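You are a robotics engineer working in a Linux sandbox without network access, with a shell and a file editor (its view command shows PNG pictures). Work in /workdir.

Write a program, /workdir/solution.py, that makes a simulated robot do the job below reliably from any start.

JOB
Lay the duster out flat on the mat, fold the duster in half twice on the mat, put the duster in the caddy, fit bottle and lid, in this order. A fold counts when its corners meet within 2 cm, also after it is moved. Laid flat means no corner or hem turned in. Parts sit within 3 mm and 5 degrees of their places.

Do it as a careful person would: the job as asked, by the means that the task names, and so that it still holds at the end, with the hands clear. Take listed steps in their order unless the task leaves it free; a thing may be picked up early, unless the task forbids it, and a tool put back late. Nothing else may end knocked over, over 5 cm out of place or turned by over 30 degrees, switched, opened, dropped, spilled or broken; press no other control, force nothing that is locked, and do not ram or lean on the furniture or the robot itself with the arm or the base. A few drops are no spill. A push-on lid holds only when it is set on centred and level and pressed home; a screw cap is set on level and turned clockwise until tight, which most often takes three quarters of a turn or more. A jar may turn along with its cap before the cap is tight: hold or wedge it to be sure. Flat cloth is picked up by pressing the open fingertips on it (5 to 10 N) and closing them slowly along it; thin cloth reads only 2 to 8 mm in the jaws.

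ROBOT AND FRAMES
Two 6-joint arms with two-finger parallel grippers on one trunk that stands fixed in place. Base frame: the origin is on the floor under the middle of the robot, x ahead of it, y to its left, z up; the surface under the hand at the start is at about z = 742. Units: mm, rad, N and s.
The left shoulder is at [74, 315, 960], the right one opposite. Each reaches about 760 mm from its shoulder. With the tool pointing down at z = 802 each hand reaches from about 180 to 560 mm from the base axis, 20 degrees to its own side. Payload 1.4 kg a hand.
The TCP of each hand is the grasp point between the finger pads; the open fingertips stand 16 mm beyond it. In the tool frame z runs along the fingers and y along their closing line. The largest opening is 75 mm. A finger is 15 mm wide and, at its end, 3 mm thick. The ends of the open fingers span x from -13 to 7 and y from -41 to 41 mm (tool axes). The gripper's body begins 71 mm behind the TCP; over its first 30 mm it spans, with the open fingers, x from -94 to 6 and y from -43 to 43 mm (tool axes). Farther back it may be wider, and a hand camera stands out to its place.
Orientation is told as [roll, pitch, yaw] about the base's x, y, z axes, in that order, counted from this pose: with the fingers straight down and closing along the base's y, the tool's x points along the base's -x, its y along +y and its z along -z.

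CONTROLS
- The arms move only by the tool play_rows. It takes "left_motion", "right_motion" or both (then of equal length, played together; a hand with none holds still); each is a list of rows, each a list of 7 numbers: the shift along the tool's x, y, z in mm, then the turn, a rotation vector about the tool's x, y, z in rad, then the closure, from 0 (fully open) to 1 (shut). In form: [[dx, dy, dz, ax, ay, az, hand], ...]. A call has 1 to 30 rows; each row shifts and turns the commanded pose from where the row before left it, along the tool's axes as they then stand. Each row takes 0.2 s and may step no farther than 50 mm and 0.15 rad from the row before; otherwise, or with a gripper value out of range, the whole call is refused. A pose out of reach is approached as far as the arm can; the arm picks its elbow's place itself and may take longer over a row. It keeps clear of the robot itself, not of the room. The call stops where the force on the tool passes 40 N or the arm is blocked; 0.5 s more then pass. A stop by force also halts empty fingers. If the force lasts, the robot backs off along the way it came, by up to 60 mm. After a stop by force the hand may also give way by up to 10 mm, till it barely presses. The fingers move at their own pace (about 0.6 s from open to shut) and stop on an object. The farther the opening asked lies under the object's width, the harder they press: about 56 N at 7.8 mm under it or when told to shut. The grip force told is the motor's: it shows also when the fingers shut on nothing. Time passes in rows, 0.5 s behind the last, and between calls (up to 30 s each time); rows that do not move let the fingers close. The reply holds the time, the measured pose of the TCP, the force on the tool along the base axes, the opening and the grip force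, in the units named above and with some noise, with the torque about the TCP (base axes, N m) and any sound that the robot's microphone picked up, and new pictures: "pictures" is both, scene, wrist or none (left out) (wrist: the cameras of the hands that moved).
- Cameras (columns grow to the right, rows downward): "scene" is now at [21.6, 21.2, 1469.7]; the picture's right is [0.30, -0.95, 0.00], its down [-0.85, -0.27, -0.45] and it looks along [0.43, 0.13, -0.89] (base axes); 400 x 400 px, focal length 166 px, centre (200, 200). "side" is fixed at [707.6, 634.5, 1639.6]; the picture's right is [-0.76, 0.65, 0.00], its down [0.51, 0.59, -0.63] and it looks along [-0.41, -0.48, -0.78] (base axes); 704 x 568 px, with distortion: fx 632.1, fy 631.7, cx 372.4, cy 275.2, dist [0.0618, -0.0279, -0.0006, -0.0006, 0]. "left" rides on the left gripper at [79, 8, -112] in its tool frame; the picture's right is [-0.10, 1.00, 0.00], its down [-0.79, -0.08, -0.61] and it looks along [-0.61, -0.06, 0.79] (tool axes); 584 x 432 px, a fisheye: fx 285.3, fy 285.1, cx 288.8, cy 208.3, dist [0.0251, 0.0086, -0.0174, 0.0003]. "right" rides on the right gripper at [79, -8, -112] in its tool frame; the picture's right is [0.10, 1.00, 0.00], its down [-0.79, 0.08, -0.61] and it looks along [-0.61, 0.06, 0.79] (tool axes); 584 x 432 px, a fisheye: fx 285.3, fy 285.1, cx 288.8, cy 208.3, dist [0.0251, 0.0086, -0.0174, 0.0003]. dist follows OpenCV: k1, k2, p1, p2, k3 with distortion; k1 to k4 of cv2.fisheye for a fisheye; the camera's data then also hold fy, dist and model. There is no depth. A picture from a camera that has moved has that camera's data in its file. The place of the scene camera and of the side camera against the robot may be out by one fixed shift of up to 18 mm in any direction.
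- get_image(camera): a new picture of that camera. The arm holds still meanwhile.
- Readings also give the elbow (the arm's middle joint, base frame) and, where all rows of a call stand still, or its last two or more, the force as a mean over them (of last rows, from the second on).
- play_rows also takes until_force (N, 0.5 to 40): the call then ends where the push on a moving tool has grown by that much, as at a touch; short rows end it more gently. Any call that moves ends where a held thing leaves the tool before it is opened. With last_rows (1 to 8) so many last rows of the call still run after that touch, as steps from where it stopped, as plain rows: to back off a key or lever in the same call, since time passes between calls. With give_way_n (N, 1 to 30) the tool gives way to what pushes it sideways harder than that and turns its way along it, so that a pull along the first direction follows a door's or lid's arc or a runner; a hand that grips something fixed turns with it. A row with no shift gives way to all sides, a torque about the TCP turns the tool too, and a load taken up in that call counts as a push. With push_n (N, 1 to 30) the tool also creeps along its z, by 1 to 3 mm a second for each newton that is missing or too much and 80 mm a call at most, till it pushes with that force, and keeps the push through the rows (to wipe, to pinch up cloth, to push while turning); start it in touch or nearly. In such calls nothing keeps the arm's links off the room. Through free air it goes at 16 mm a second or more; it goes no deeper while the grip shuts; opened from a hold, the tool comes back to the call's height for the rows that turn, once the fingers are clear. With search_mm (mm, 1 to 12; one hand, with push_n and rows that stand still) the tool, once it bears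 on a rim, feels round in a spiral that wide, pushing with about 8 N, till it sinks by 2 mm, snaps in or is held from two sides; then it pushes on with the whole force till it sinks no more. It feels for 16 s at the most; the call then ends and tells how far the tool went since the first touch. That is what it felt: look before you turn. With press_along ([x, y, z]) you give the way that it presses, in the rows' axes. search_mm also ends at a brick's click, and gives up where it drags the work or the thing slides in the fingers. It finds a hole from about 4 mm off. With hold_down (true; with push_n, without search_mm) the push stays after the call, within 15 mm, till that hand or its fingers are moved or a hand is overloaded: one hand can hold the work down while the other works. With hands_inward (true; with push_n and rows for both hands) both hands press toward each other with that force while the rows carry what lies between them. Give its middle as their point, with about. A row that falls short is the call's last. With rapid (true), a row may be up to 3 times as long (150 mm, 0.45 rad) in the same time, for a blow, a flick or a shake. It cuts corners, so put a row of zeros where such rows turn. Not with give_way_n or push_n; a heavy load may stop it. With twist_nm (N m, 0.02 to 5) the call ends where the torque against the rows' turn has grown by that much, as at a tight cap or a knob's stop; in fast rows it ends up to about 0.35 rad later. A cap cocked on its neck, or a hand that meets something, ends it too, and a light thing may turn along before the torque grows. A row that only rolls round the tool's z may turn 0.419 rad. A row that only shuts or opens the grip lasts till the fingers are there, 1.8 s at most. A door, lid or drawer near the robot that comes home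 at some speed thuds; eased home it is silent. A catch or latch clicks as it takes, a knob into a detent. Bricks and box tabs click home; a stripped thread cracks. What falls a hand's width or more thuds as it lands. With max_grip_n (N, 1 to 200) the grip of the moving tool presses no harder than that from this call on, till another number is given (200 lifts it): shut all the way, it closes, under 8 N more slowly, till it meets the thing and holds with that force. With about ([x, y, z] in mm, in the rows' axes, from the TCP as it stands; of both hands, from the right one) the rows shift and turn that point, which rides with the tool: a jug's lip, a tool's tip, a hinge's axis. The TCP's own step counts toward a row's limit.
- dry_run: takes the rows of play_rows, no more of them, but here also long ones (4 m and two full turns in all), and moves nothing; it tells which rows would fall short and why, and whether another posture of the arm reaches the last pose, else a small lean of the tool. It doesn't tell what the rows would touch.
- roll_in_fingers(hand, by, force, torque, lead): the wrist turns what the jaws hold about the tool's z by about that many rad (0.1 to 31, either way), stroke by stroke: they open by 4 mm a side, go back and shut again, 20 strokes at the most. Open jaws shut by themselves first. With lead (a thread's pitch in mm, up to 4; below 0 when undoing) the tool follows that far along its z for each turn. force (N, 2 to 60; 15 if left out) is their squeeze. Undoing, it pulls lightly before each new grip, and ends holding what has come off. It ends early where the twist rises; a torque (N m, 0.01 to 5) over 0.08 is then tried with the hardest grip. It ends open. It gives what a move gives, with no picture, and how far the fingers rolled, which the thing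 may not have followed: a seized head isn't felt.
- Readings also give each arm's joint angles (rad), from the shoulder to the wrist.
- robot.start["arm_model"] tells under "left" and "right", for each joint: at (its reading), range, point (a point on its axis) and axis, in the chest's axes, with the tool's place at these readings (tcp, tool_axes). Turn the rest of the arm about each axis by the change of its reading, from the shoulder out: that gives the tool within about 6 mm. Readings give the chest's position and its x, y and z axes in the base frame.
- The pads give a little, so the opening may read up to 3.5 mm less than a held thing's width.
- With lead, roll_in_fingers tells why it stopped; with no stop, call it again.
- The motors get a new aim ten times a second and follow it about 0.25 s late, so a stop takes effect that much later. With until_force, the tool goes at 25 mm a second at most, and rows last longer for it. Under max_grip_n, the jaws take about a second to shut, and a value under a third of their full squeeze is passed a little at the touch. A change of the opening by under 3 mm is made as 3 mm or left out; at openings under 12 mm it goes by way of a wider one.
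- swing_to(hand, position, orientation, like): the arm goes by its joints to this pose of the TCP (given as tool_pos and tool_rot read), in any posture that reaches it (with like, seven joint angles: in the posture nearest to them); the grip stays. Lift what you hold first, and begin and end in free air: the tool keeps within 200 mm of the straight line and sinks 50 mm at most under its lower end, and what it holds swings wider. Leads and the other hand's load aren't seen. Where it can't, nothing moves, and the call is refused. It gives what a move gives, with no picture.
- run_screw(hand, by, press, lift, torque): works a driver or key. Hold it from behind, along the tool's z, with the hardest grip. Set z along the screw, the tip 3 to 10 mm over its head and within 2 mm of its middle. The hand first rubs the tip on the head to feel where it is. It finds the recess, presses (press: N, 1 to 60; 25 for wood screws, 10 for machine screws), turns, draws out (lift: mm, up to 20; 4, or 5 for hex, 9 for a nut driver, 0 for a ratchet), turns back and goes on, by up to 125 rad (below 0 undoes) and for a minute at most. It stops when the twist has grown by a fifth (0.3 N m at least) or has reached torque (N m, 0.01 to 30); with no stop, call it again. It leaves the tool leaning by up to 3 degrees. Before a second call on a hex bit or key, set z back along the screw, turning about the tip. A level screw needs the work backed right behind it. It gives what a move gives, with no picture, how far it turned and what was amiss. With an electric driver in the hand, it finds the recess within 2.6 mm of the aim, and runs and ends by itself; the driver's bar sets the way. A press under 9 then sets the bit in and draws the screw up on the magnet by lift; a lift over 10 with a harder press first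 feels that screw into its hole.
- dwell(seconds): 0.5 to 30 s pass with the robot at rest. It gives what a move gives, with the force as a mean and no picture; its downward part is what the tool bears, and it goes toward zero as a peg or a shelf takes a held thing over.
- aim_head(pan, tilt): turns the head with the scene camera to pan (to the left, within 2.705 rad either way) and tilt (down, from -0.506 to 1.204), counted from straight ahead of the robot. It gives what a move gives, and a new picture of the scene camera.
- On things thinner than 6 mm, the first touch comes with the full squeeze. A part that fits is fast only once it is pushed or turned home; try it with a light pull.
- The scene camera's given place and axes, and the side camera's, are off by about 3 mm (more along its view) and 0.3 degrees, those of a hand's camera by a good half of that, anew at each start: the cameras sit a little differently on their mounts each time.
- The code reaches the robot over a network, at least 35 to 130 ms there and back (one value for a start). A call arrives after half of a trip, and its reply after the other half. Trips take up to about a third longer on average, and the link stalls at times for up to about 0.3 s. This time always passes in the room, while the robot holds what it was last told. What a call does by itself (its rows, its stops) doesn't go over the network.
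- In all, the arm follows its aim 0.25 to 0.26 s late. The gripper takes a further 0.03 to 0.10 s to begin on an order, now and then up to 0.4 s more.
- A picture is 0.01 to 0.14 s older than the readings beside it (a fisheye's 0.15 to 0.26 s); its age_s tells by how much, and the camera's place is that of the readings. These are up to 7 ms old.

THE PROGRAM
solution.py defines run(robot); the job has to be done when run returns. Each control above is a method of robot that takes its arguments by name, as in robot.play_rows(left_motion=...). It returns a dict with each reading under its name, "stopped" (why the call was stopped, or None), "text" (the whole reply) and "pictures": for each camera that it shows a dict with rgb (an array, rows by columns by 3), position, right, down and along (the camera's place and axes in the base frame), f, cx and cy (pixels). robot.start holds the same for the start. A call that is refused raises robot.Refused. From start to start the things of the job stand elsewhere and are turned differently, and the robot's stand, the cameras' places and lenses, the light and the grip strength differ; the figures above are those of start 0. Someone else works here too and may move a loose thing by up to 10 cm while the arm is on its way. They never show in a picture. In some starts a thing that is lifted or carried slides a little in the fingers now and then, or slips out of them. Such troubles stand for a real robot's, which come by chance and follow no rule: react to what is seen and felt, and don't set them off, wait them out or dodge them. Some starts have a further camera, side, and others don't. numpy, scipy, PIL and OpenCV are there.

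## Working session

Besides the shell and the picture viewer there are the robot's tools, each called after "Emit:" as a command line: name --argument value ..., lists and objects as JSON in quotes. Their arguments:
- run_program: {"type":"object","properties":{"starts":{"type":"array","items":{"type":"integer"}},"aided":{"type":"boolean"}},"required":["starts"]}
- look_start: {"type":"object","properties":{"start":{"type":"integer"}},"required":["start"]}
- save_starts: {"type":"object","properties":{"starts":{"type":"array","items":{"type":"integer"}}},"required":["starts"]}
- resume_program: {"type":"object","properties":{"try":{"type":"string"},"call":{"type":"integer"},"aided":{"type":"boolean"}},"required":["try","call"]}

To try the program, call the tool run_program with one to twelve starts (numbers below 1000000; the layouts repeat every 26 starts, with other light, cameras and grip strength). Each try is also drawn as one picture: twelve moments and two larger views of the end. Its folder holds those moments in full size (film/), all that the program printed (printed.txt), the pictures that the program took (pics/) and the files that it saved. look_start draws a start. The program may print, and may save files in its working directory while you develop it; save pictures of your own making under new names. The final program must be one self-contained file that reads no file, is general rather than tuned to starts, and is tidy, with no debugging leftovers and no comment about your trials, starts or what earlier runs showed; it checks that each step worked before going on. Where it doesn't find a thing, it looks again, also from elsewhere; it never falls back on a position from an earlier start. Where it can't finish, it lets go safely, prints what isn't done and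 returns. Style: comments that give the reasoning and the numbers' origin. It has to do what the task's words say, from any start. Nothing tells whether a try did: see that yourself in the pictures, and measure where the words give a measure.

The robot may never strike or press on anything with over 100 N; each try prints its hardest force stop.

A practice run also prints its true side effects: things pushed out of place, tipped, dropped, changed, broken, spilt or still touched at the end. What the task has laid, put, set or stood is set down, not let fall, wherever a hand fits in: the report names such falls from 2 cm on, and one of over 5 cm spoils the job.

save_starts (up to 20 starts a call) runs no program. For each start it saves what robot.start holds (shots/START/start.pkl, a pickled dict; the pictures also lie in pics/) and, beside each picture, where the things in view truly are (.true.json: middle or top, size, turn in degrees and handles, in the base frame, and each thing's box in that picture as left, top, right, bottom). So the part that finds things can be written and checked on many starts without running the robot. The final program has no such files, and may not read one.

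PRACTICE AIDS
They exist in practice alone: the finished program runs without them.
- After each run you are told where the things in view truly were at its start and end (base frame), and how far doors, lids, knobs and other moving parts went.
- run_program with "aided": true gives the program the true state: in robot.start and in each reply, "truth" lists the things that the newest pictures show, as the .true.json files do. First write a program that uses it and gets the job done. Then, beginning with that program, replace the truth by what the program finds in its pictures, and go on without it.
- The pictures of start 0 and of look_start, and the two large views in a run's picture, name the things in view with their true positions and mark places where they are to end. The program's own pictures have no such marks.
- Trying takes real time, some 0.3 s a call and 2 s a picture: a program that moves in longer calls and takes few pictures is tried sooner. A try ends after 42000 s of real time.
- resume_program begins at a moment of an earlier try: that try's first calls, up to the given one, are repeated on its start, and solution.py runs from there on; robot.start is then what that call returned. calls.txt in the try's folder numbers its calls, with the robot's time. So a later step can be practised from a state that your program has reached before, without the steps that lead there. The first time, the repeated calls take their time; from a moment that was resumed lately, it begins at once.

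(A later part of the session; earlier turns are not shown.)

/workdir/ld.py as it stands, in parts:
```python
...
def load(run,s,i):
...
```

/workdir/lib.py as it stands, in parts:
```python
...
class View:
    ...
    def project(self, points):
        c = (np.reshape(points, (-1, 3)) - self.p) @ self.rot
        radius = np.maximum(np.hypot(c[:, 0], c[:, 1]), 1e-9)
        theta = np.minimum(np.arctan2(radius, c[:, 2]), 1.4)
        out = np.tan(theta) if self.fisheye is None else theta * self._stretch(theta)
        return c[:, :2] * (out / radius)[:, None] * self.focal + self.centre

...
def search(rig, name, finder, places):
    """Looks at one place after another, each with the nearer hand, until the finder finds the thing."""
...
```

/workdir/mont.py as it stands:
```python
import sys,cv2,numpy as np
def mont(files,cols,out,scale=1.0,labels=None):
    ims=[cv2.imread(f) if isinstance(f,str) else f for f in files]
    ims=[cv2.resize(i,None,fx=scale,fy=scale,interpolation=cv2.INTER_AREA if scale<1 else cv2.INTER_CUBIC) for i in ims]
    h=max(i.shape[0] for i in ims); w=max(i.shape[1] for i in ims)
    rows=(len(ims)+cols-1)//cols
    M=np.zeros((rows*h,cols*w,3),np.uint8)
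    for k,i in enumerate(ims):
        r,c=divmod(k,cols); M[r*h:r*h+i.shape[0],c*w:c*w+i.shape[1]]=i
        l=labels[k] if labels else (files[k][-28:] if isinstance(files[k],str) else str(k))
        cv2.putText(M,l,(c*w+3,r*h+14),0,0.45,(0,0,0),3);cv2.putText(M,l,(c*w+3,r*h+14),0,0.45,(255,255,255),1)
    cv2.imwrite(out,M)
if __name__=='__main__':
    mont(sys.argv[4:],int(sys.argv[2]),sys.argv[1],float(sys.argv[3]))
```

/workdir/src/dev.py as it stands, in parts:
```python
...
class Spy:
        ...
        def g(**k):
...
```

```bash
cd /workdir && python3 sm.py 053 | cut -c1-500; for s in runs/053_start*; do echo "== $s"; grep -h "SKEW\|backstop\|PK \|VERDICT" $s/dev.txt | sed -e 's/(along,left,z)//' -e 's/open.*tips/tips/' | cut -c1-170; done
```

```text
98 .23 dL+dL+.48 L+.48 dL+.43 dL+.57 L-.83 i.91 i.96 i.96 i.98 i.97 i.99 F[147x299]9/12@648
99 .22 dL+.55 dL+dL-.86 i.86 L+.88 i.96 xi.99 i1.00 i1.00 i1.00 L-.90 i.95 i.98 i.99 !.86 i.96
100 .20 dL+.41 dL+dL-.72 dL+dL-.79 L+.79 L-.91 i.91 L+.84 i.91 i.92 i.90 L-.80
101 .22 dL+.46 L-.73 L+.75 L-.89 i.95 i.93 i.97 i.97 L-.88 i.97 i.94 i!!!!!.96 i.99 i1.00 F[146x300]5/6@611 F[148x148]16@673
102 .19 dL+.44 dL+dL-.86 i.91 i.99 i1.00 F[147x298]6/10@399 !.51 L+.53 dL+.66 L-.75 L+.88 i.89
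103 .22 dL-.47 dL+.57 L-.72 L+.91 i.98 i.98 i.98 i.99 F[146x300]8/19@445 F[147x147]21@503 F[145x150]18@578
104 .20 dL+dL-.70 L+.86 i.88 L-.94 i.95 i.97 i.97 i1.00 F[147x297]3/6@445 F[146x147]23@505 F[145x148]22@580
105 .23 dL-.54 dL-.44 dL-.73 L+.87 i.91 i.95 i.99 xi1.00 F[145x295]13/21@491 F[147x146]26@551 F[143x151]30@626
106 .22 dL+.61 L-.96 i.98 i.98 i!.98 i1.00 i1.00 i.99 L-.88 i.94 i!1.00 i.98 F[148x300]6/7@506 F[148x149]14@571 F[146x152]17@648
107 .21 dL-.36 dL+dL-.83 i.89 i.94 i.97 i.98 i.99 F[147x297]4/12@452 F[151x146]24@516 F[140x153]31@595
108 .25 dL+.44 dL+dL-.84 L+.89 i.91 i.93 i!.96 i1.00 F[148x300]2/7@464 F[149x147]11@526 F[147x151]11@604
109 .21 dL+.47 L-.61 L+.92 i.95 i1.00 i.98 F[146x298]2/4@339 F[149x147]16@400 F[129x152]24@475
== runs/053_start100
== runs/053_start101
[267 569s] SKEW shear -1.10 skews 0.00 0.00 pitch -0.00 -0.10
== runs/053_start102
[169 356s] SKEW shear 1.97 skews 0.00 0.25 pitch -0.00 -0.30
== runs/053_start103
[188 406s] SKEW shear -0.98 skews 0.00 0.00 pitch -0.00 -0.10
[248 512s] PK before  [[7, 12, 10], [3, -2, 12], [-4, 9, 18]] at [-19.7 492.7 753. ] max 20.69 tips [436.5  38.  955.5] w 0.00
[248 512s] backstop 7.14 84.00 [367.6  78.9 754. ] 0.32 -0.36 -0.66
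[257 523s] PK shut  [[7, 12, 10], [3, -3, 12], [-4, 9, 19]] at [-19.7 492.9 753.2] max 21.56 tips [366.5  53.1 745.8] w 6.90
[262 530s] PK held  [[10, 9, 11], [6, -6, 12], [0, 6, 19]] at [-31.7 474.9 753.5] max 19.95 tips [354.8  34.2 753.1] w 6.90
[265 538s] PK entry  [[3, 7, 13], [-1, -7, 12], [-11, 5, 13]] at [-63.9 164.4 752.5] max 17.75 tips [ 337.3 -237.2  814.9] w 6.60
[268 544s] PK inside  [[14, 8, 8], [7, -7, 9], [0, 6, 15]] at [-66.4  40.9 753. ] max 18.00 tips [ 336.9 -388.4  757.5] w 6.60
[270 545s] PK back1  [[12, 8, 8], [6, -7, 9], [-2, 6, 15]] at [-69.4  52.2 753. ] max 16.49 tips [ 334.4 -376.9  754.4] w 6.60
[272 547s] PK back2  [[13, 9, 8], [6, -6, 9], [-1, 7, 15]] at [-70.7  62.7 753. ] max 17.72 tips [ 335.5 -364.1  754.1] w 6.60
[277 554s] PK free  [[13, 8, 8], [6, -7, 9], [6, 6, 15]] at [-71.4  62.9 753. ] max 17.23 tips [ 410.6 -361.7  957.7] w 0.00
[291 578s] PK after  [[14, 8, 6], [5, -7, 8], [6, 5, 14]] at [-69.7  76.9 752. ] max 17.61 tips [ 354.6 -369.6  971.3] w 0.00
[291 578s] VERDICT seen True true 17.61 {'stack': 9.0}
== runs/053_start104
[192 402s] SKEW shear -5.28 skews 0.00 0.10 pitch -0.00 -0.00
[253 514s] PK before  [[-2, 2, 1], [-3, 3, 3], [-4, 17, 15]] at [-41.5 396.4 747.8] max 22.69 tips [435.6  38.9 954.6] w 0.00
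[253 514s] backstop 7.14 84.00 [359.5  78.2 754. ] 0.31 -0.36 -0.66
[263 527s] PK shut  [[-2, 2, 1], [-4, 2, 3], [-4, 17, 14]] at [-41.5 396.7 747.5] max 22.05 tips [354.1  54.1 746.4] w 6.80
[268 534s] PK held  [[-1, 2, 1], [-2, 3, 3], [1, 17, 15]] at [-42.5 390.7 747.8] max 23.02 tips [346.2  35.1 753.6] w 6.20
[270 541s] PK entry  [[-1, 1, 1], [-2, 0, 2], [-3, 16, 8]] at [-63.9 171.7 745.8] max 18.14 tips [ 348.  -135.5  814.3] w 4.40
[273 546s] PK inside  [[3, -3, 0], [5, -4, 2], [5, 15, 15]] at [-62.2  57.  749.2] max 23.52 tips [ 349.  -283.9  757.1] w 4.40
[275 548s] PK back1  [[3, -3, 0], [5, -4, 2], [4, 15, 13]] at [-62.2  62.2 748.8] max 22.23 tips [ 349.9 -276.2  757.5] w 4.40
[277 550s] PK back2  [[3, -2, 0], [5, -3, 2], [4, 15, 13]] at [-59.7  73.2 748.8] max 21.42 tips [ 351.9 -265.1  757.7] w 4.40
[282 557s] PK free  [[3, -3, 0], [5, -4, 2], [4, 14, 14]] at [-60.5  74.2 749. ] max 22.05 tips [ 426.3 -229.3  955.4] w 0.00
[296 580s] PK after  [[3, -3, 0], [4, -4, 2], [6, 14, 14]] at [-52.4  83.  749. ] max 22.23 tips [ 409.  -272.5  974.7] w 0.00
[296 580s] VERDICT seen True true 22.23 {'stack': 9.0}
== runs/053_start105
[202 444s] SKEW shear -2.52 skews 0.00 0.00 pitch -0.00 -0.00
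[263 560s] PK before  [[-4, 9, 0], [-6, 12, 1], [5, 25, 5]] at [-128.2  393.3  744.5] max 26.48 tips [372.6  53.4 942.7] w 0.00
[263 560s] backstop 7.35 84.00 [356.7  77.6 754. ] 0.32 -0.36 -0.66
[273 575s] PK shut  [[-6, 9, -1], [-6, 11, 1], [4, 25, 5]] at [-128.5  392.   745.2] max 26.12 tips [355.   51.2 747.6] w 4.70
[278 581s] PK held  [[-16, 12, -1], [-11, 11, 2], [7, 24, 5]] at [-133.5  384.   745.5] max 25.71 tips [341.4  34.2 754.7] w 4.70
[281 589s] PK entry  [[-22, 4, -2], [-18, 4, -1], [-9, 23, 8]] at [-84.6 136.4 746.2] max 25.96 tips [ 433.3 -138.9  813. ] w 4.40
[284 594s] PK inside  [[-22, 13, -1], [-16, 11, 8], [4, 28, 5]] at [-68.5  45.7 749. ] max 30.61 tips [ 435.  -287.7  758.2] w 4.40
[286 596s] PK back1  [[-22, 13, -1], [-16, 11, 8], [4, 28, 6]] at [-69.5  52.7 749.2] max 30.82 tips [ 435.4 -277.1  758.7] w 4.40
[288 597s] PK back2  [[-22, 12, -1], [-16, 11, 7], [4, 27, 6]] at [-69.9  62.7 749. ] max 30.82 tips [ 434.5 -265.3  760.1] w 4.40
[293 604s] PK free  [[-21, 12, -1], [-16, 11, 8], [4, 27, 5]] at [-69.9  63.4 749. ] max 29.77 tips [ 459.4 -195.6  967. ] w 0.00
[307 626s] PK after  [[-21, 13, -1], [-15, 11, 7], [5, 26, 5]] at [-70.9  69.9 748.8] max 29.68 tips [ 481.3 -263.6  977.1] w 0.00
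[307 626s] VERDICT seen True true 29.68 {'stack': 9.0}
== runs/053_start106
[221 463s] SKEW shear 0.25 skews 0.00 0.10 pitch -0.00 -0.10
[281 580s] PK before  [[-5, 0, 1], [-1, 4, 10], [-7, 7, 10]] at [-116.1  402.9  748.2] max 14.35 tips [381.5  51.7 962.9] w 0.00
[281 580s] backstop 7.14 84.00 [369.   76.2 754. ] 0.20 -0.36 -0.66
[290 592s] PK shut  [[-4, 1, 1], [-1, 3, 10], [-7, 7, 9]] at [-116.3  402.7  748. ] max 13.67 tips [366.1  59.7 747.3] w 6.00
[295 598s] PK held  [[-4, -1, 2], [0, 2, 11], [-6, 5, 11]] at [-131.8  376.2  749. ] max 13.15 tips [353.5  35.  754.3] w 5.20
[298 606s] PK entry  [[-2, -5, 0], [-4, -4, 7], [-8, -4, 3]] at [-79.1 121.9 743.5] max 9.43 tips [ 441.4 -140.9  810.3] w 5.00
[301 612s] PK inside  [[6, -16, -1], [9, -12, 10], [3, -10, 11]] at [-75.3  29.9 751. ] max 18.03 tips [ 440.1 -287.   757.5] w 5.00
[303 613s] PK back1  [[8, -16, -1], [9, -12, 8], [3, -11, 8]] at [-75.6  30.4 749.8] max 17.92 tips [ 442.4 -277.7  758.9] w 5.00
[305 615s] PK back2  [[5, -16, -1], [5, -12, 8], [-1, -11, 8]] at [-75.6  41.2 749.8] max 16.79 tips [ 442.6 -266.7  759.3] w 5.00
[310 623s] PK free  [[5, -16, -1], [6, -12, 9], [-1, -10, 9]] at [-76.3  44.9 750.2] max 16.79 tips [ 509.5 -218.3  956.7] w 0.00
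[325 648s] PK after  [[2, -17, -1], [4, -13, 9], [-3, -9, 9]] at [-71.6  78.7 750.2] max 17.15 tips [ 485.7 -176.2  961.5] w 0.00
[325 648s] VERDICT seen True true 17.15 {'stack': 9.0}
== runs/053_start107
[185 410s] SKEW shear -4.49 skews 0.00 0.00 pitch -0.00 -0.00
[246 525s] PK before  [[-13, 10, 0], [-12, 13, 2], [-16, 16, 8]] at [-32.5 542.4 745.5] max 24.37 tips [392.8  50.9 951.4] w 0.00
[246 525s] backstop 7.24 84.00 [358.9  76.2 754. ] 0.32 -0.36 -0.66
[256 540s] PK shut  [[-15, 10, 0], [-11, 13, 2], [-16, 15, 8]] at [-34.5 540.7 745.5] max 23.60 tips [361.5  49.5 745.3] w 5.00
[261 546s] PK held  [[-21, 16, 0], [-9, 14, 1], [-12, 14, 8]] at [-45.2 525.4 745.2] max 26.91 tips [348.8  33.  753.9] w 5.00
[264 556s] PK entry  [[-32, 13, -2], [-13, 10, 0], [-21, 9, 3]] at [-74.7 160.7 745.2] max 34.60 tips [ 336.4 -284.6  813.7] w 4.70
[267 561s] PK inside  [[-28, 14, 0], [-6, 12, 1], [-12, 13, 9]] at [-72.8  43.7 747.5] max 31.30 tips [ 341.8 -435.6  757.4] w 4.70
[269 563s] PK back1  [[-27, 14, 0], [-5, 12, 1], [-12, 13, 9]] at [-75.8  54.2 747.5] max 30.41 tips [ 340.4 -423.3  754.5] w 4.70
[271 564s] PK back2  [[-28, 14, 0], [-6, 12, 1], [-13, 13, 9]] at [-77.9  64.9 747.5] max 31.30 tips [ 339.1 -411.9  755.5] w 4.70
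[276 572s] PK free  [[-27, 13, 0], [-5, 12, 1], [-13, 13, 9]] at [-79.1  66.4 747.5] max 29.97 tips [ 374.4 -417.5  965.8] w 0.00
[290 595s] PK after  [[-28, 13, 0], [-6, 12, 1], [-13, 13, 8]] at [-79.1  66.9 747.2] max 30.87 tips [ 357.4 -447.3  976.2] w 0.00
[290 595s] VERDICT seen True true 30.87 {'stack': 9.0}
== runs/053_start108
[201 418s] SKEW shear -2.99 skews 0.00 0.05 pitch -0.00 -0.10
[262 535s] PK before  [[0, 0, 2], [-1, 3, 3], [-4, 9, 5]] at [-74.  495.2 745.5] max 11.36 tips [372.7  53.4 942.8] w 0.00
[262 535s] backstop 7.14 84.00 [361.5  74.7 754. ] 0.27 -0.36 -0.66
[272 549s] PK shut  [[0, -1, 2], [-1, 3, 3], [-4, 8, 5]] at [-73.5 495.2 745.5] max 10.63 tips [358.   44.1 744.5] w 5.50
[277 556s] PK held  [[1, -1, 1], [1, 2, 3], [-2, 8, 5]] at [-82.  489.2 745.2] max 9.90 tips [346.6  29.7 753.3] w 5.30
[280 564s] PK entry  [[0, -1, 2], [-3, 1, 2], [-7, 4, 5]] at [-81.7 158.2 745.2] max 9.49 tips [ 385.3 -236.7  815.4] w 5.10
[283 570s] PK inside  [[3, -4, 0], [2, -2, 3], [-3, 4, 5]] at [-75.1  52.2 747. ] max 11.18 tips [ 387.  -386.1  757. ] w 5.10
[285 572s] PK back1  [[2, -5, 0], [1, -3, 3], [-4, 4, 5]] at [-78.6  63.  747. ] max 11.92 tips [ 385.1 -373.8  754.2] w 5.10
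[287 573s] PK back2  [[3, -4, 0], [2, -2, 3], [-3, 4, 5]] at [-79.1  73.2 747. ] max 11.18 tips [ 384.7 -362.8  753.9] w 5.10
[292 581s] PK free  [[2, -4, 0], [1, -2, 3], [-3, 4, 5]] at [-79.1  74.7 747. ] max 10.68 tips [ 432.  -327.8  964.3] w 0.00
[306 604s] PK after  [[2, -4, 0], [2, -2, 3], [-2, 5, 5]] at [-77.9  83.2 747. ] max 11.05 tips [ 439.  -394.3  958.3] w 0.00
[306 604s] VERDICT seen True true 11.05 {'stack': 9.0}
== runs/053_start109
[143 296s] SKEW shear -1.79 skews 0.00 0.20 pitch -0.00 -0.10
[204 408s] PK before  [[-2, 2, 3], [-3, 15, 5], [3, 1, 8]] at [-23.7 343.6 747. ] max 15.84 tips [425.   48.9 920.6] w 0.00
[204 408s] backstop 7.14 84.00 [366.6  71.2 754. ] 0.21 -0.36 -0.66
[214 421s] PK shut  [[-2, 3, 3], [-4, 16, 5], [2, 1, 7]] at [-23.2 343.8 746.8] max 16.79 tips [365.   57.  747.7] w 8.90
[219 431s] PK held  [[-2, 2, 3], [-4, 16, 5], [2, 0, 7]] at [-36.6 319.8 746.8] max 17.15 tips [350.9  32.3 754.6] w 8.10
[221 436s] PK entry  [[-5, 2, 1], [-9, 16, 0], [-9, 0, 7]] at [-64.7 143.9 745. ] max 18.36 tips [345.3 -86.4 815. ] w 7.80
[224 442s] PK inside  [[-1, 2, 3], [-7, 18, 3], [2, -2, 7]] at [-62.3  38.7 748.2] max 22.29 tips [ 345.9 -233.1  757.5] w 7.80
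[226 443s] PK back1  [[-2, 1, 2], [-8, 18, 3], [2, -3, 6]] at [-61.8  46.2 747.8] max 23.45 tips [ 347.1 -222.8  757.2] w 7.80
[228 445s] PK back2  [[-1, 1, 2], [-8, 18, 3], [2, -2, 6]] at [-62.6  56.9 747.8] max 22.56 tips [ 347.4 -210.6  758.9] w 7.80
[233 452s] PK free  [[-1, 1, 2], [-8, 18, 2], [3, -2, 6]] at [-62.6  60.7 747.5] max 23.17 tips [ 420.6 -224.3  955.1] w 0.00
[247 475s] PK after  [[-2, 1, 2], [-8, 18, 2], [2, -3, 6]] at [-55.9  75.2 747.5] max 23.60 tips [ 381.  -169.6  973.7] w 0.00
[247 475s] VERDICT seen False true 23.60 {'stack': 9.0}
== runs/053_start98
[277 602s] SKEW shear 0.30 skews 0.00 0.10 pitch -0.00 -0.00
== runs/053_start99
[277 579s] SKEW shear 1.20 skews 0.00 0.25 pitch -0.00 -0.20
```

```bash
cd /workdir && cat f8.py; python3 f8.py 053 | cut -c1-260; python3 f9.py 053 | cut -c1-200; for s in 104 109 107; do grep -h "AT \|doubling" runs/053_start$s/dev.txt | cut -c1-230; done
```

```text
import sys,glob,re,numpy as np,ast
# inner-outer offsets of the moving corners per stage (way, across, z), and placement
for run in sys.argv[1:]:
  for d in sorted(glob.glob(f'runs/{run}_start*')):
    rows={}
    def out():
        if 'before' not in rows or 'after' not in rows: return
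        m,s=rows['before']; inner=int(m[1][2]>m[0][2]); up=int(s[1][2]>s[0][2])
        f=lambda v:'%3d,%3d,%3d'%tuple(v)
        a,b=rows['after']
        print(d[-2:],'st',f(s[up]-s[1-up]),'|',' '.join(k[:2]+' '+f(rows[k][0][inner]-rows[k][0][1-inner]) for k in('before','lifted','loose','shut','top','laid','after') if k in rows),'| place',f(a.mean(0)-b.mean(0)),'stA',f(b[up]-b[1-up]))
    for l in open(d+'/dev.txt'):
        m=re.search(r'AT (\w+) moving \[.*?\] (\[\[.*?\]\]) static (\[\[.*?\]\])',l)
        if m:
            if m[1]=='before': out(); rows={}
            rows[m[1]]=(np.array(ast.literal_eval(m[2])),np.array(ast.literal_eval(m[3])))
    out()
01 st  -4, -3,  3 | be  -1,  3,  4 li  -3,  1,  9 lo  -1, -5,  9 sh   3, -7, 10 to   4,  2, 11 la   9,  3,  8 af  14,  5,  6 | place  -2,  1,  7 stA  -4, -3,  0
03 st -13,  7, 13 | be  -3,  6,  4 li   4, -7,  8 lo   6, -7, 10 sh   4, -4,  8 to   2,  3,  6 la   5, 10,  4 af  12,  7, -6 | place   2, -3, 10 stA -13,  7, 10
04 st  -2, -2,  1 | be  -1, -2,  6 li   5, -9,  4 lo  10,-16, -5 sh   1, -7,  8 to   2,  0, 11 la   7,  0,  8 af  14,  1,-12 | place  -8, -1,  8 stA  -1, -2,  1
05 st  -5, -1, 12 | be -14,-12, 10 li  -7,-20,  0 lo   5,-23,  1 sh  -3,-17, 10 to   1,-12, 18 la  10, -8, 15 af  25, -6, -5 | place  -2,  8,  2 stA  -3, -2,  1
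06 st   4, -4,  1 | be  -6,  2,  0 li  -8, -2,  0 lo  -5, -3,  0 sh  -1,  1,  2 to  -1,  1,  0 la  -1, -2,  3 af  -4, -6,  0 | place  -5, -1,  9 stA  -1, -5,  1
07 st  -3,  2,  2 | be   0,  3, 12 li  15,-12, 15 lo  21,-15,  5 sh   5, -7, 12 to   3,  3, 14 la   9,  6,  9 af  17, 15, -8 | place   3,  4,  3 stA  -4,  1,  2
08 st   0,  0,  2 | be   3, -6,  2 li   4, -3,  1 lo   4,  2,  1 sh   0, -1, -1 to   0, -1, -1 la   0, -1, -2 af   6,  3, -2 | place  -6, -1,  3 stA   0,  0,  2
09 st  -3,  0,  2 | be   1, -2,  1 li  -2, -3,  4 lo   0,-14, 10 sh   2,-10,  9 to   2, -2, 13 la  10, -2,  7 af  15,  5,  3 | place  -6,  1,  5 stA  -2, -1,  3
[214 445s] doubling right cost 2.06 lean (0.9, 0, 0.55) origin [589.5 105.9] way [-98.7  16.3]
[215 449s] AT before moving [0, 3] [[0, 7, 8], [1, 9, 2]] static [[297, 2, 2], [299, 4, 1]] A [[21, 136, 14]] B [[33, -42, 68]] w 2.20 64.00 F 
[221 456s] AT lifted moving [0, 3] [[15, -7, 24], [10, 2, 20]] static [[297, 2, 2], [299, 4, 1]] A [[86, 62, 105]] B [[33, -40, 69]] w 2.20 64.00 F  [[7, 2, 20]]
[226 464s] AT astride moving [0, 3] [[15, -7, 24], [10, 2, 20]] static [[297, 2, 2], [299, 4, 1]] A [[86, 62, 105]] B [[44, 41, 30]] w 2.20 64.00 F  err [-1.0, 1.0, -1.0] cost 1.42 level -0.13 askew 0.54 roll 0.12
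[227 466s] AT loose moving [0, 3] [[23, -13, 19], [13, 3, 24]] static [[297, 2, 2], [299, 4, 1]] A [[84, 64, 104]] B [[50, 38, 23]] w 2.20 13.90 F 
[231 470s] AT slid moving [0, 3] [[29, -18, 34], [23, -10, 28]] static [[297, 2, 2], [299, 4, 1]] A [[97, 54, 118]] B [[38, 12, 33]] w 2.20 13.90 F  [18.9 21. ]
[232 471s] AT shut moving [0, 3] [[31, -19, 35], [30, -12, 27]] static [[297, 2, 2], [299, 4, 1]] A [[97, 54, 118]] B [[39, 11, 33]] w 2.20 2.50 F 
[235 476s] AT top moving [0, 3] [[153, -1, 133], [151, -1, 122]] static [[294, 0, 2], [296, 2, 1]] A [[156, 128, 120]] B [[152, 23, 111]] w 2.20 2.50 F ([6.0, 3.0, -1.0], [7.0, -5.0, 0.0]) 1 [[294, 3, 2]]
[240 484s] AT laid moving [0, 3] [[273, -4, 35], [266, -4, 27]] static [[294, 1, 2], [296, 2, 1]] A [[267, 127, 20]] B [[262, 20, 17]] w 2.20 2.50 F ([2.0, 2.0, -4.0], [-3.0, 4.0, 4.0])
[248 505s] AT after moving [0, 3] [[294, 0, 4], [280, -1, 16]] static [[295, 0, 2], [296, 2, 1]] A [[141, 93, 212]] B [[293, -34, 159]] w 0.00 0.00 F 
[165 339s] doubling right cost 2.66 lean (0.75, 0.15, 0.7) origin [599.4 100.2] way [-98.6  16.9]
[166 344s] AT before moving [1, 0] [[0, 9, 1], [1, 7, 2]] static [[296, 3, 3], [299, 3, 1]] A [[28, 133, 11]] B [[41, -32, 65]] w 1.90 64.00 F 
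[172 352s] AT lifted moving [1, 0] [[11, -1, 22], [9, -4, 26]] static [[296, 3, 3], [299, 3, 1]] A [[87, 61, 104]] B [[37, -35, 65]] w 1.90 64.00 F  [[6, 0, 21]]
[177 359s] AT astride moving [1, 0] [[10, -2, 22], [9, -4, 26]] static [[296, 3, 3], [299, 3, 1]] A [[87, 60, 104]] B [[42, 38, 27]] w 1.90 64.00 F  err [-1.0, 2.0, -4.0] cost 1.74 level -0.14 askew 0.54 roll 0.18
[178 361s] AT loose moving [1, 0] [[16, 0, 18], [16, -14, 28]] static [[294, 2, 4], [297, 4, 1]] A [[85, 62, 104]] B [[49, 38, 18]] w 1.90 14.10 F 
[182 366s] AT slid moving [1, 0] [[22, -11, 29], [19, -15, 41]] static [[294, 2, 4], [297, 4, 1]] A [[95, 52, 115]] B [[34, 9, 35]] w 1.90 14.10 F  [21.9 17.3]
[183 367s] AT shut moving [1, 0] [[28, -13, 28], [30, -23, 37]] static [[293, 3, 4], [297, 4, 1]] A [[96, 51, 115]] B [[35, 9, 35]] w 1.90 2.60 F 
[186 372s] AT top moving [1, 0] [[153, 1, 116], [155, -1, 129]] static [[285, 1, 4], [289, 2, 1]] A [[158, 126, 117]] B [[155, 26, 111]] w 1.90 2.60 F ([7.0, 3.0, -1.0], [8.0, -4.0, 0.0]) 1 [[288, 2, 2]]
[191 380s] AT laid moving [1, 0] [[264, 0, 23], [274, -2, 30]] static [[285, 0, 4], [290, 2, 1]] A [[262, 125, 21]] B [[260, 23, 18]] w 1.90 2.60 F ([1.0, 1.0, 3.0], [-0.0, 0.0, -5.0])
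[199 400s] AT after moving [1, 0] [[277, -2, 6], [292, 3, 9]] static [[290, -1, 4], [292, 0, 1]] A [[165, 81, 179]] B [[146, 5, 210]] w 0.00 0.00 F 
[207 452s] doubling right cost 3.55 lean (0.75, 0.15, 0.55) origin [592.3 107.9] way [-98.9  14.9]
[208 457s] AT before moving [0, 3] [[2, 9, 12], [2, 6, 0]] static [[295, 3, 3], [298, 1, 1]] A [[20, 138, 12]] B [[40, -36, 65]] w 2.20 63.70 F 
[214 465s] AT lifted moving [0, 3] [[21, -6, 32], [6, 6, 17]] static [[295, 3, 3], [298, 1, 1]] A [[87, 62, 103]] B [[34, -36, 67]] w 2.20 63.70 F  [[7, 2, 18]]
[219 476s] AT astride moving [0, 3] [[21, -6, 33], [7, 4, 19]] static [[295, 3, 3], [298, 1, 1]] A [[85, 61, 106]] B [[45, 43, 24]] w 2.20 63.70 F  err [-3.0, -0.0, -6.0] cost 2.59 level -0.13 askew 0.36 roll 0.20
[220 478s] AT loose moving [0, 3] [[34, -15, 26], [13, 0, 21]] static [[294, 4, 3], [297, 1, 1]] A [[85, 61, 106]] B [[51, 39, 17]] w 2.20 14.00 F 
[224 482s] AT slid moving [0, 3] [[38, -19, 40], [23, -12, 28]] static [[294, 4, 3], [297, 1, 1]] A [[99, 54, 113]] B [[38, 11, 32]] w 2.20 14.00 F  [20.8 16.1]
[225 483s] AT shut moving [0, 3] [[31, -19, 39], [26, -12, 27]] static [[290, 2, 3], [295, 0, 1]] A [[98, 54, 114]] B [[38, 11, 32]] w 2.20 2.50 F 
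[228 488s] AT top moving [0, 3] [[160, -1, 131], [157, -4, 117]] static [[289, 2, 3], [294, 0, 1]] A [[155, 123, 122]] B [[158, 24, 112]] w 2.20 2.50 F ([7.0, 4.0, 0.0], [8.0, -4.0, -0.0]) 1 [[292, 2, 2]]
[233 495s] AT laid moving [0, 3] [[280, -1, 34], [271, -7, 25]] static [[289, 1, 4], [294, 0, 1]] A [[267, 124, 20]] B [[266, 22, 19]] w 2.20 2.50 F ([3.0, 4.0, -3.0], [-0.0, -2.0, -5.0])
[241 516s] AT after moving [0, 3] [[304, 13, 1], [287, -2, 9]] static [[290, 2, 3], [294, 1, 1]] A [[187, 86, 209]] B [[185, 16, 204]] w 0.00 0.00 F Traceback (most recent call last):
  File "/workdir/f9.py", line 12, in <module>
    if 'SKEW' in l: skew=re.search(r'shifts (\S+) (\S+)',l).groups()
                         ^^^^^^^^^^^^^^^^^^^^^^^^^^^^^^^^^^^^^^^^^
AttributeError: 'NoneType' object has no attribute 'groups'
```

```bash
cd /workdir && cat > f10.py <<'EOF'
import sys,glob,re,numpy as np,ast
R=[]
up=np.array([-0.4,-0.555,0.73])
for run in sys.argv[1:]:
  for d in sorted(glob.glob(f'runs/{run}_start*')):
    rows={};ids=None;hold=None
    def out():
        if 'before' not in rows or 'after' not in rows or 'shut' not in rows: return
        m,s=rows['before']; i=int(m[1][2]>m[0][2]); g=lambda k:rows[k][0][i]-rows[k][0][1-i]
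        R.append((ids[i]%2,d[5:8]+'_'+d.split('start')[1],ids[i],ids[1-i],-g('before')[0],g('before')[1],g('before')[2],g('lifted')@up,g('shut')@up,g('top')[2],g('after')[0],g('after')[1],g('after')[2]))
    for l in open(d+'/dev.txt'):
        m=re.search(r'AT (\w+) moving (\[.*?\]) (\[\[.*?\]\]) static (\[\[.*?\]\])',l)
        if m:
            if m[1]=='before': out(); rows={}; ids=ast.literal_eval(m[2])
            rows[m[1]]=(np.array(ast.literal_eval(m[3])),np.array(ast.literal_eval(m[4])))
    out()
for r in sorted(R): print(r[0],'%-8s in %d out %d | before %3d acr %3d z %2d | lifted %+3.0f shut %+3.0f top %+3.0f after %+3.0f | final %3d,%3d,%3d'%(*r[1:7],r[7]-r[4],r[8]-r[4],r[9]-r[4],r[10]-r[4],*r[10:]))
EOF
python3 f10.py 047 050 051 052 053
```

```text
0 047_62   in 0 out 1 | before   8 acr   7 z  3 | lifted  -2 shut +11 top +15 after +23 | final  31,  9, -8
0 047_67   in 2 out 1 | before   4 acr -10 z  5 | lifted +18 shut +29 top +74 after +152 | final 156,-55,-13
0 050_74   in 0 out 3 | before  18 acr  13 z  1 | lifted -12 shut -14 top -26 after -31 | final -13, -4, -2
0 050_77   in 2 out 3 | before  -7 acr   3 z  4 | lifted  +6 shut  +4 top +13 after +24 | final  17, 13, -2
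0 050_78   in 0 out 3 | before  15 acr  14 z  1 | lifted  -4 shut  +1 top +14 after +22 | final  37,  6, -8
0 050_84   in 0 out 1 | before  -1 acr   2 z  2 | lifted  +9 shut +13 top +22 after +29 | final  28,  5,-11
0 052_86   in 2 out 3 | before  11 acr   0 z  1 | lifted  +2 shut  +3 top  +5 after  +8 | final  19,  4,  5
0 052_89   in 0 out 1 | before   5 acr  10 z  9 | lifted  +4 shut  -1 top  +5 after  +7 | final  12,  5, -4
0 052_93   in 2 out 1 | before   4 acr   1 z  0 | lifted  +3 shut +15 top +17 after +21 | final  25,  0, -3
0 052_96   in 0 out 1 | before   4 acr   3 z  0 | lifted  -2 shut  -3 top  -4 after  -7 | final  -3,  0,  3
0 052_97   in 2 out 3 | before   0 acr   0 z  4 | lifted  +4 shut  +7 top  +8 after +12 | final  12, 11, -1
0 053_101  in 0 out 1 | before   1 acr   3 z  4 | lifted  +6 shut  +9 top +10 after +13 | final  14,  5,  6
0 053_103  in 2 out 1 | before   3 acr   6 z  4 | lifted  +5 shut  +3 top  +3 after  +9 | final  12,  7, -6
0 053_104  in 0 out 3 | before   1 acr  -2 z  6 | lifted  +5 shut  +8 top +10 after +13 | final  14,  1,-12
0 053_105  in 0 out 3 | before  14 acr -12 z 10 | lifted  -0 shut  +4 top  +4 after +11 | final  25, -6, -5
0 053_106  in 0 out 1 | before   6 acr   2 z  0 | lifted  -2 shut  -5 top  -6 after -10 | final  -4, -6,  0
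0 053_107  in 0 out 3 | before   0 acr   3 z 12 | lifted +12 shut +11 top +14 after +17 | final  17, 15, -8
0 053_109  in 0 out 1 | before  -1 acr  -2 z  1 | lifted  +6 shut +12 top +14 after +16 | final  15,  5,  3
1 047_63   in 3 out 0 | before  -9 acr   3 z 13 | lifted  +7 shut  +9 top +22 after +19 | final  10,  6,-16
1 047_66   in 1 out 2 | before   9 acr   1 z  7 | lifted  +2 shut  +1 top +10 after +13 | final  22,  8,-13
1 047_70   in 1 out 2 | before -10 acr   5 z 11 | lifted +12 shut +11 top +20 after +25 | final  15,  5,-13
1 047_72   in 3 out 2 | before  -5 acr  -3 z  2 | lifted  +3 shut  +0 top -11 after -14 | final -19, -6, -5
1 050_75   in 3 out 0 | before -16 acr   1 z  4 | lifted  +6 shut  +6 top  +9 after +25 | final   9, 15,  8
1 050_78   in 1 out 0 | before -10 acr  -3 z  1 | lifted  +3 shut  -1 top  -3 after  -7 | final -17, -7, -8
1 050_79   in 1 out 0 | before -10 acr  -2 z  7 | lifted +13 shut +21 top +27 after +21 | final  11,  7,-15
1 050_80   in 1 out 0 | before  -7 acr   0 z  3 | lifted +23 shut +51 top +55 after +46 | final  39,-10,-27
1 050_82   in 1 out 2 | before   2 acr   1 z  0 | lifted  -7 shut -15 top -45 after -56 | final -54, -7,  2
1 050_85   in 3 out 2 | before   4 acr   3 z  0 | lifted  -4 shut +12 top +19 after +26 | final  30,  8, -4
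1 051_80   in 1 out 0 | before  -6 acr  -1 z  3 | lifted  +3 shut  +2 top  +2 after +12 | final   6,  3, -5
1 052_90   in 1 out 0 | before  -3 acr  -3 z  1 | lifted  +2 shut  +0 top  +1 after  +7 | final   4,  4, -1
1 052_91   in 3 out 2 | before -10 acr -26 z 12 | lifted +21 shut +20 top +24 after +22 | final  12,  5,  6
1 052_92   in 1 out 2 | before  -4 acr   0 z  2 | lifted  +2 shut  +3 top  +4 after  +7 | final   3,  4, -2
1 052_95   in 1 out 0 | before  -1 acr   1 z  7 | lifted  +6 shut  +1 top  +5 after +13 | final  12,  6,-10
1 052_96   in 1 out 0 | before   4 acr   2 z  0 | lifted -11 shut -11 top -13 after -16 | final -12,-11,  2
1 053_108  in 1 out 0 | before  -3 acr  -6 z  2 | lifted  +4 shut  +3 top  +2 after  +9 | final   6,  3, -2
```

```bash
cd /workdir && cat ld.py; cat t99.py
```

```text
import pickle,glob,cv2,numpy as np
from lib import *
from mont import mont
def load(run,s,i):
    d=glob.glob(f'runs/{run}_start{s}')[0]
    if i<0: i+=len(glob.glob(d+'/views/*.png'))
    im=cv2.imread(f'{d}/views/{i:03d}.png')
    if im is None: return None
    dd,label,tr,calls,mat=pickle.load(open(f'{d}/views/{i:03d}.pkl','rb'))
    v=object.__new__(View); v.__dict__.update(dd); v.rgb=im[:,:,::-1].copy()
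    v.smooth=cv2.GaussianBlur(v.rgb.astype(np.float32),(0,0),0.7); v.share=v.smooth/(v.smooth.sum(2,keepdims=True)+20)
    if hasattr(v,'covered'): v.covered=np.unpackbits(v.covered).reshape(v.rgb.shape[:2])>0
    v.label=label; v.mat=Square(mat['centre'],mat['yaw'],mat['half']) if mat else None; v.truth={}
    for t in tr or []: v.truth[t['name']+('T' if 'top' in t else '')]=t
    if 'matT' in v.truth and mat:
        v.off=at(v.mat.centre-np.array(v.truth['matT']['top'][:2]),0); v.C=np.array(v.truth['duster']['own_corners'])+v.off
    return v
def ortho(v,c,half=200,res=1.0,z=744):
    g=np.arange(half,-half,-res); X,Y=np.meshgrid(c[0]+g,c[1]+g,indexing='ij')
    uv=v.project(np.c_[X.ravel(),Y.ravel(),np.full(X.size,z)]).reshape(*X.shape,2).astype(np.float32)
    return cv2.remap(v.rgb[:,:,::-1].copy(),uv[...,0],uv[...,1],cv2.INTER_CUBIC), lambda p:(int(round((c[1]+half-p[1])/res)),int(round((c[0]+half-p[0])/res)))
def shown(v,half=200,res=1.0,c=None):
    im,px=ortho(v,np.array(v.truth['duster']['centre'])[:2]+v.off[:2] if c is None else c,half,res)
    im=cv2.convertScaleAbs(im,alpha=min(2.5,200/np.percentile(im[...,2],97)))
    if hasattr(v,'C'):
      for k,p in enumerate(v.C):
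        q=v.on_plane(v.project(p),744)[0]; cv2.circle(im,px(q),int(7/res),(0,0,255) if p[2]<752 else (255,0,255),1)
    return im,px
def cover(v):
    if not hasattr(v,'covered'):
        uv=np.stack(np.meshgrid(np.arange(584),np.arange(432)),-1); v.covered=behind_gripper(uv,v.width)
    return v
import sys,re,glob
from ld import *
def closes(pat,top=True):
    for d in sorted(glob.glob('runs/05[0-9]_start*')):
        run,s=d[5:8],d.split('start')[1]
        for l in open(d+'/dev.txt'):
            m=re.search(r'CLOSE (\S+) (\d+)',l)
            if m and re.search(pat,m[1]):
                v=load(run,s,int(m[2])); D=norm(v.C.mean(0)-v.p); v.el=np.degrees(np.arcsin((v.p[2]-746)/D)); v.D=D
                if (v.el>60)==top: v.name='%s %s'%(s,m[2]); yield v
if __name__=='__main__':
    ims=[];labs=[]
    for v in closes(sys.argv[1]):
        c=v.C.mean(0)[:2]; cen=np.array(v.truth['duster']['centre'])[:2]+v.off[:2]; c=c+0.3*(cen-c)
        im,px=ortho(v,c,60,0.4,748)
        L=np.log(im[...,1:].astype(np.float32).sum(2)+10); y=(np.minimum(im[...,2],im[...,1]).astype(float)-im[...,0])/(im.astype(float).sum(2)+20)>0.11
        w=cv2.GaussianBlur(y.astype(np.float32),(0,0),25); bg=cv2.GaussianBlur(L*y,(0,0),25)/(w+1e-6)
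        g=np.clip(140+(cv2.GaussianBlur(L,(0,0),1.2)-bg)*650,0,255).astype(np.uint8); g=cv2.cvtColor(g,cv2.COLOR_GRAY2BGR); g[~y]=(90,40,20)
        for k,p in enumerate(v.C[np.argsort(v.C[:,2])]): cv2.circle(g,px(v.on_plane(v.project(p),748)[0]),3,[(0,0,255),(0,140,255),(0,200,0),(255,0,255)][k],-1)
        ims.append(g); labs.append('%s gap %.0f el %.0f D %.0f'%(v.name,max(norm(a-b) for a in v.C for b in v.C),v.el,v.D))
    print(len(ims)); mont(ims[int(sys.argv[2]):int(sys.argv[3])],5,'v/a.png',1.0,labs[int(sys.argv[2]):int(sys.argv[3])])
```

```bash
cd /workdir && cat > t102.py <<'EOF'
import sys,re,glob
from ld import *
def flats(runs,least=0.95,most=2):
    for run in runs:
      for d in sorted(glob.glob(f'runs/{run}_start*')):
        s=d.split('start')[1]; last=[]
        for l in open(d+'/dev.txt'):
            m=re.search(r'\] view (\d+) (\S+)',l)
            if m: last=(last+[(int(m[1]),m[2])])[-2:]
            m=re.search(r'ROUND \d+ spread (\S+)',l)
            if m and least<=float(m[1])<=most:
                vs=[load(run,s,i) for i,_ in last]
                for v in vs: v.name='%s_%s %d'%(run,s,last[0][0]); v.spread=float(m[1])
                yield vs
def own_frame(v,n=300):
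    C=v.C; a=np.linspace(0,1,n)[:,None,None]; b=np.linspace(0,1,n)[None,:,None]
    G=(1-a)*(1-b)*C[0]+a*(1-b)*C[1]+a*b*C[2]+(1-a)*b*C[3]; G[...,2]=745
    uv=v.project(G.reshape(-1,3)).reshape(n,n,2).astype(np.float32)
    im=cv2.remap(v.rgb.astype(np.float32),uv[...,0],uv[...,1],cv2.INTER_CUBIC)
    y=(np.minimum(im[...,0],im[...,1])-im[...,2])/(im.sum(2)+20)>0.11
    return np.log(np.maximum(im[...,:2].sum(2),0)+10),y
if __name__=='__main__':
    ims=[];labs=[]
    for vs in flats(sys.argv[1].split(','),0.985):
        v=vs[0]; L,y=own_frame(v)
        w=cv2.GaussianBlur(y.astype(np.float32),(0,0),30); bg=cv2.GaussianBlur(L*y,(0,0),30)/(w+1e-6)
        g=np.clip(128+(cv2.GaussianBlur(L,(0,0),1.5)-bg)*2200,0,255).astype(np.uint8); g=cv2.cvtColor(g,cv2.COLOR_GRAY2BGR); g[~y]=(90,40,20)
        ims.append(g); labs.append(v.name)
    print(len(ims)); mont(ims[:20],5,'v/a.png',1.0,labs[:20])
EOF
python3 t102.py 053
```

```text
16
```

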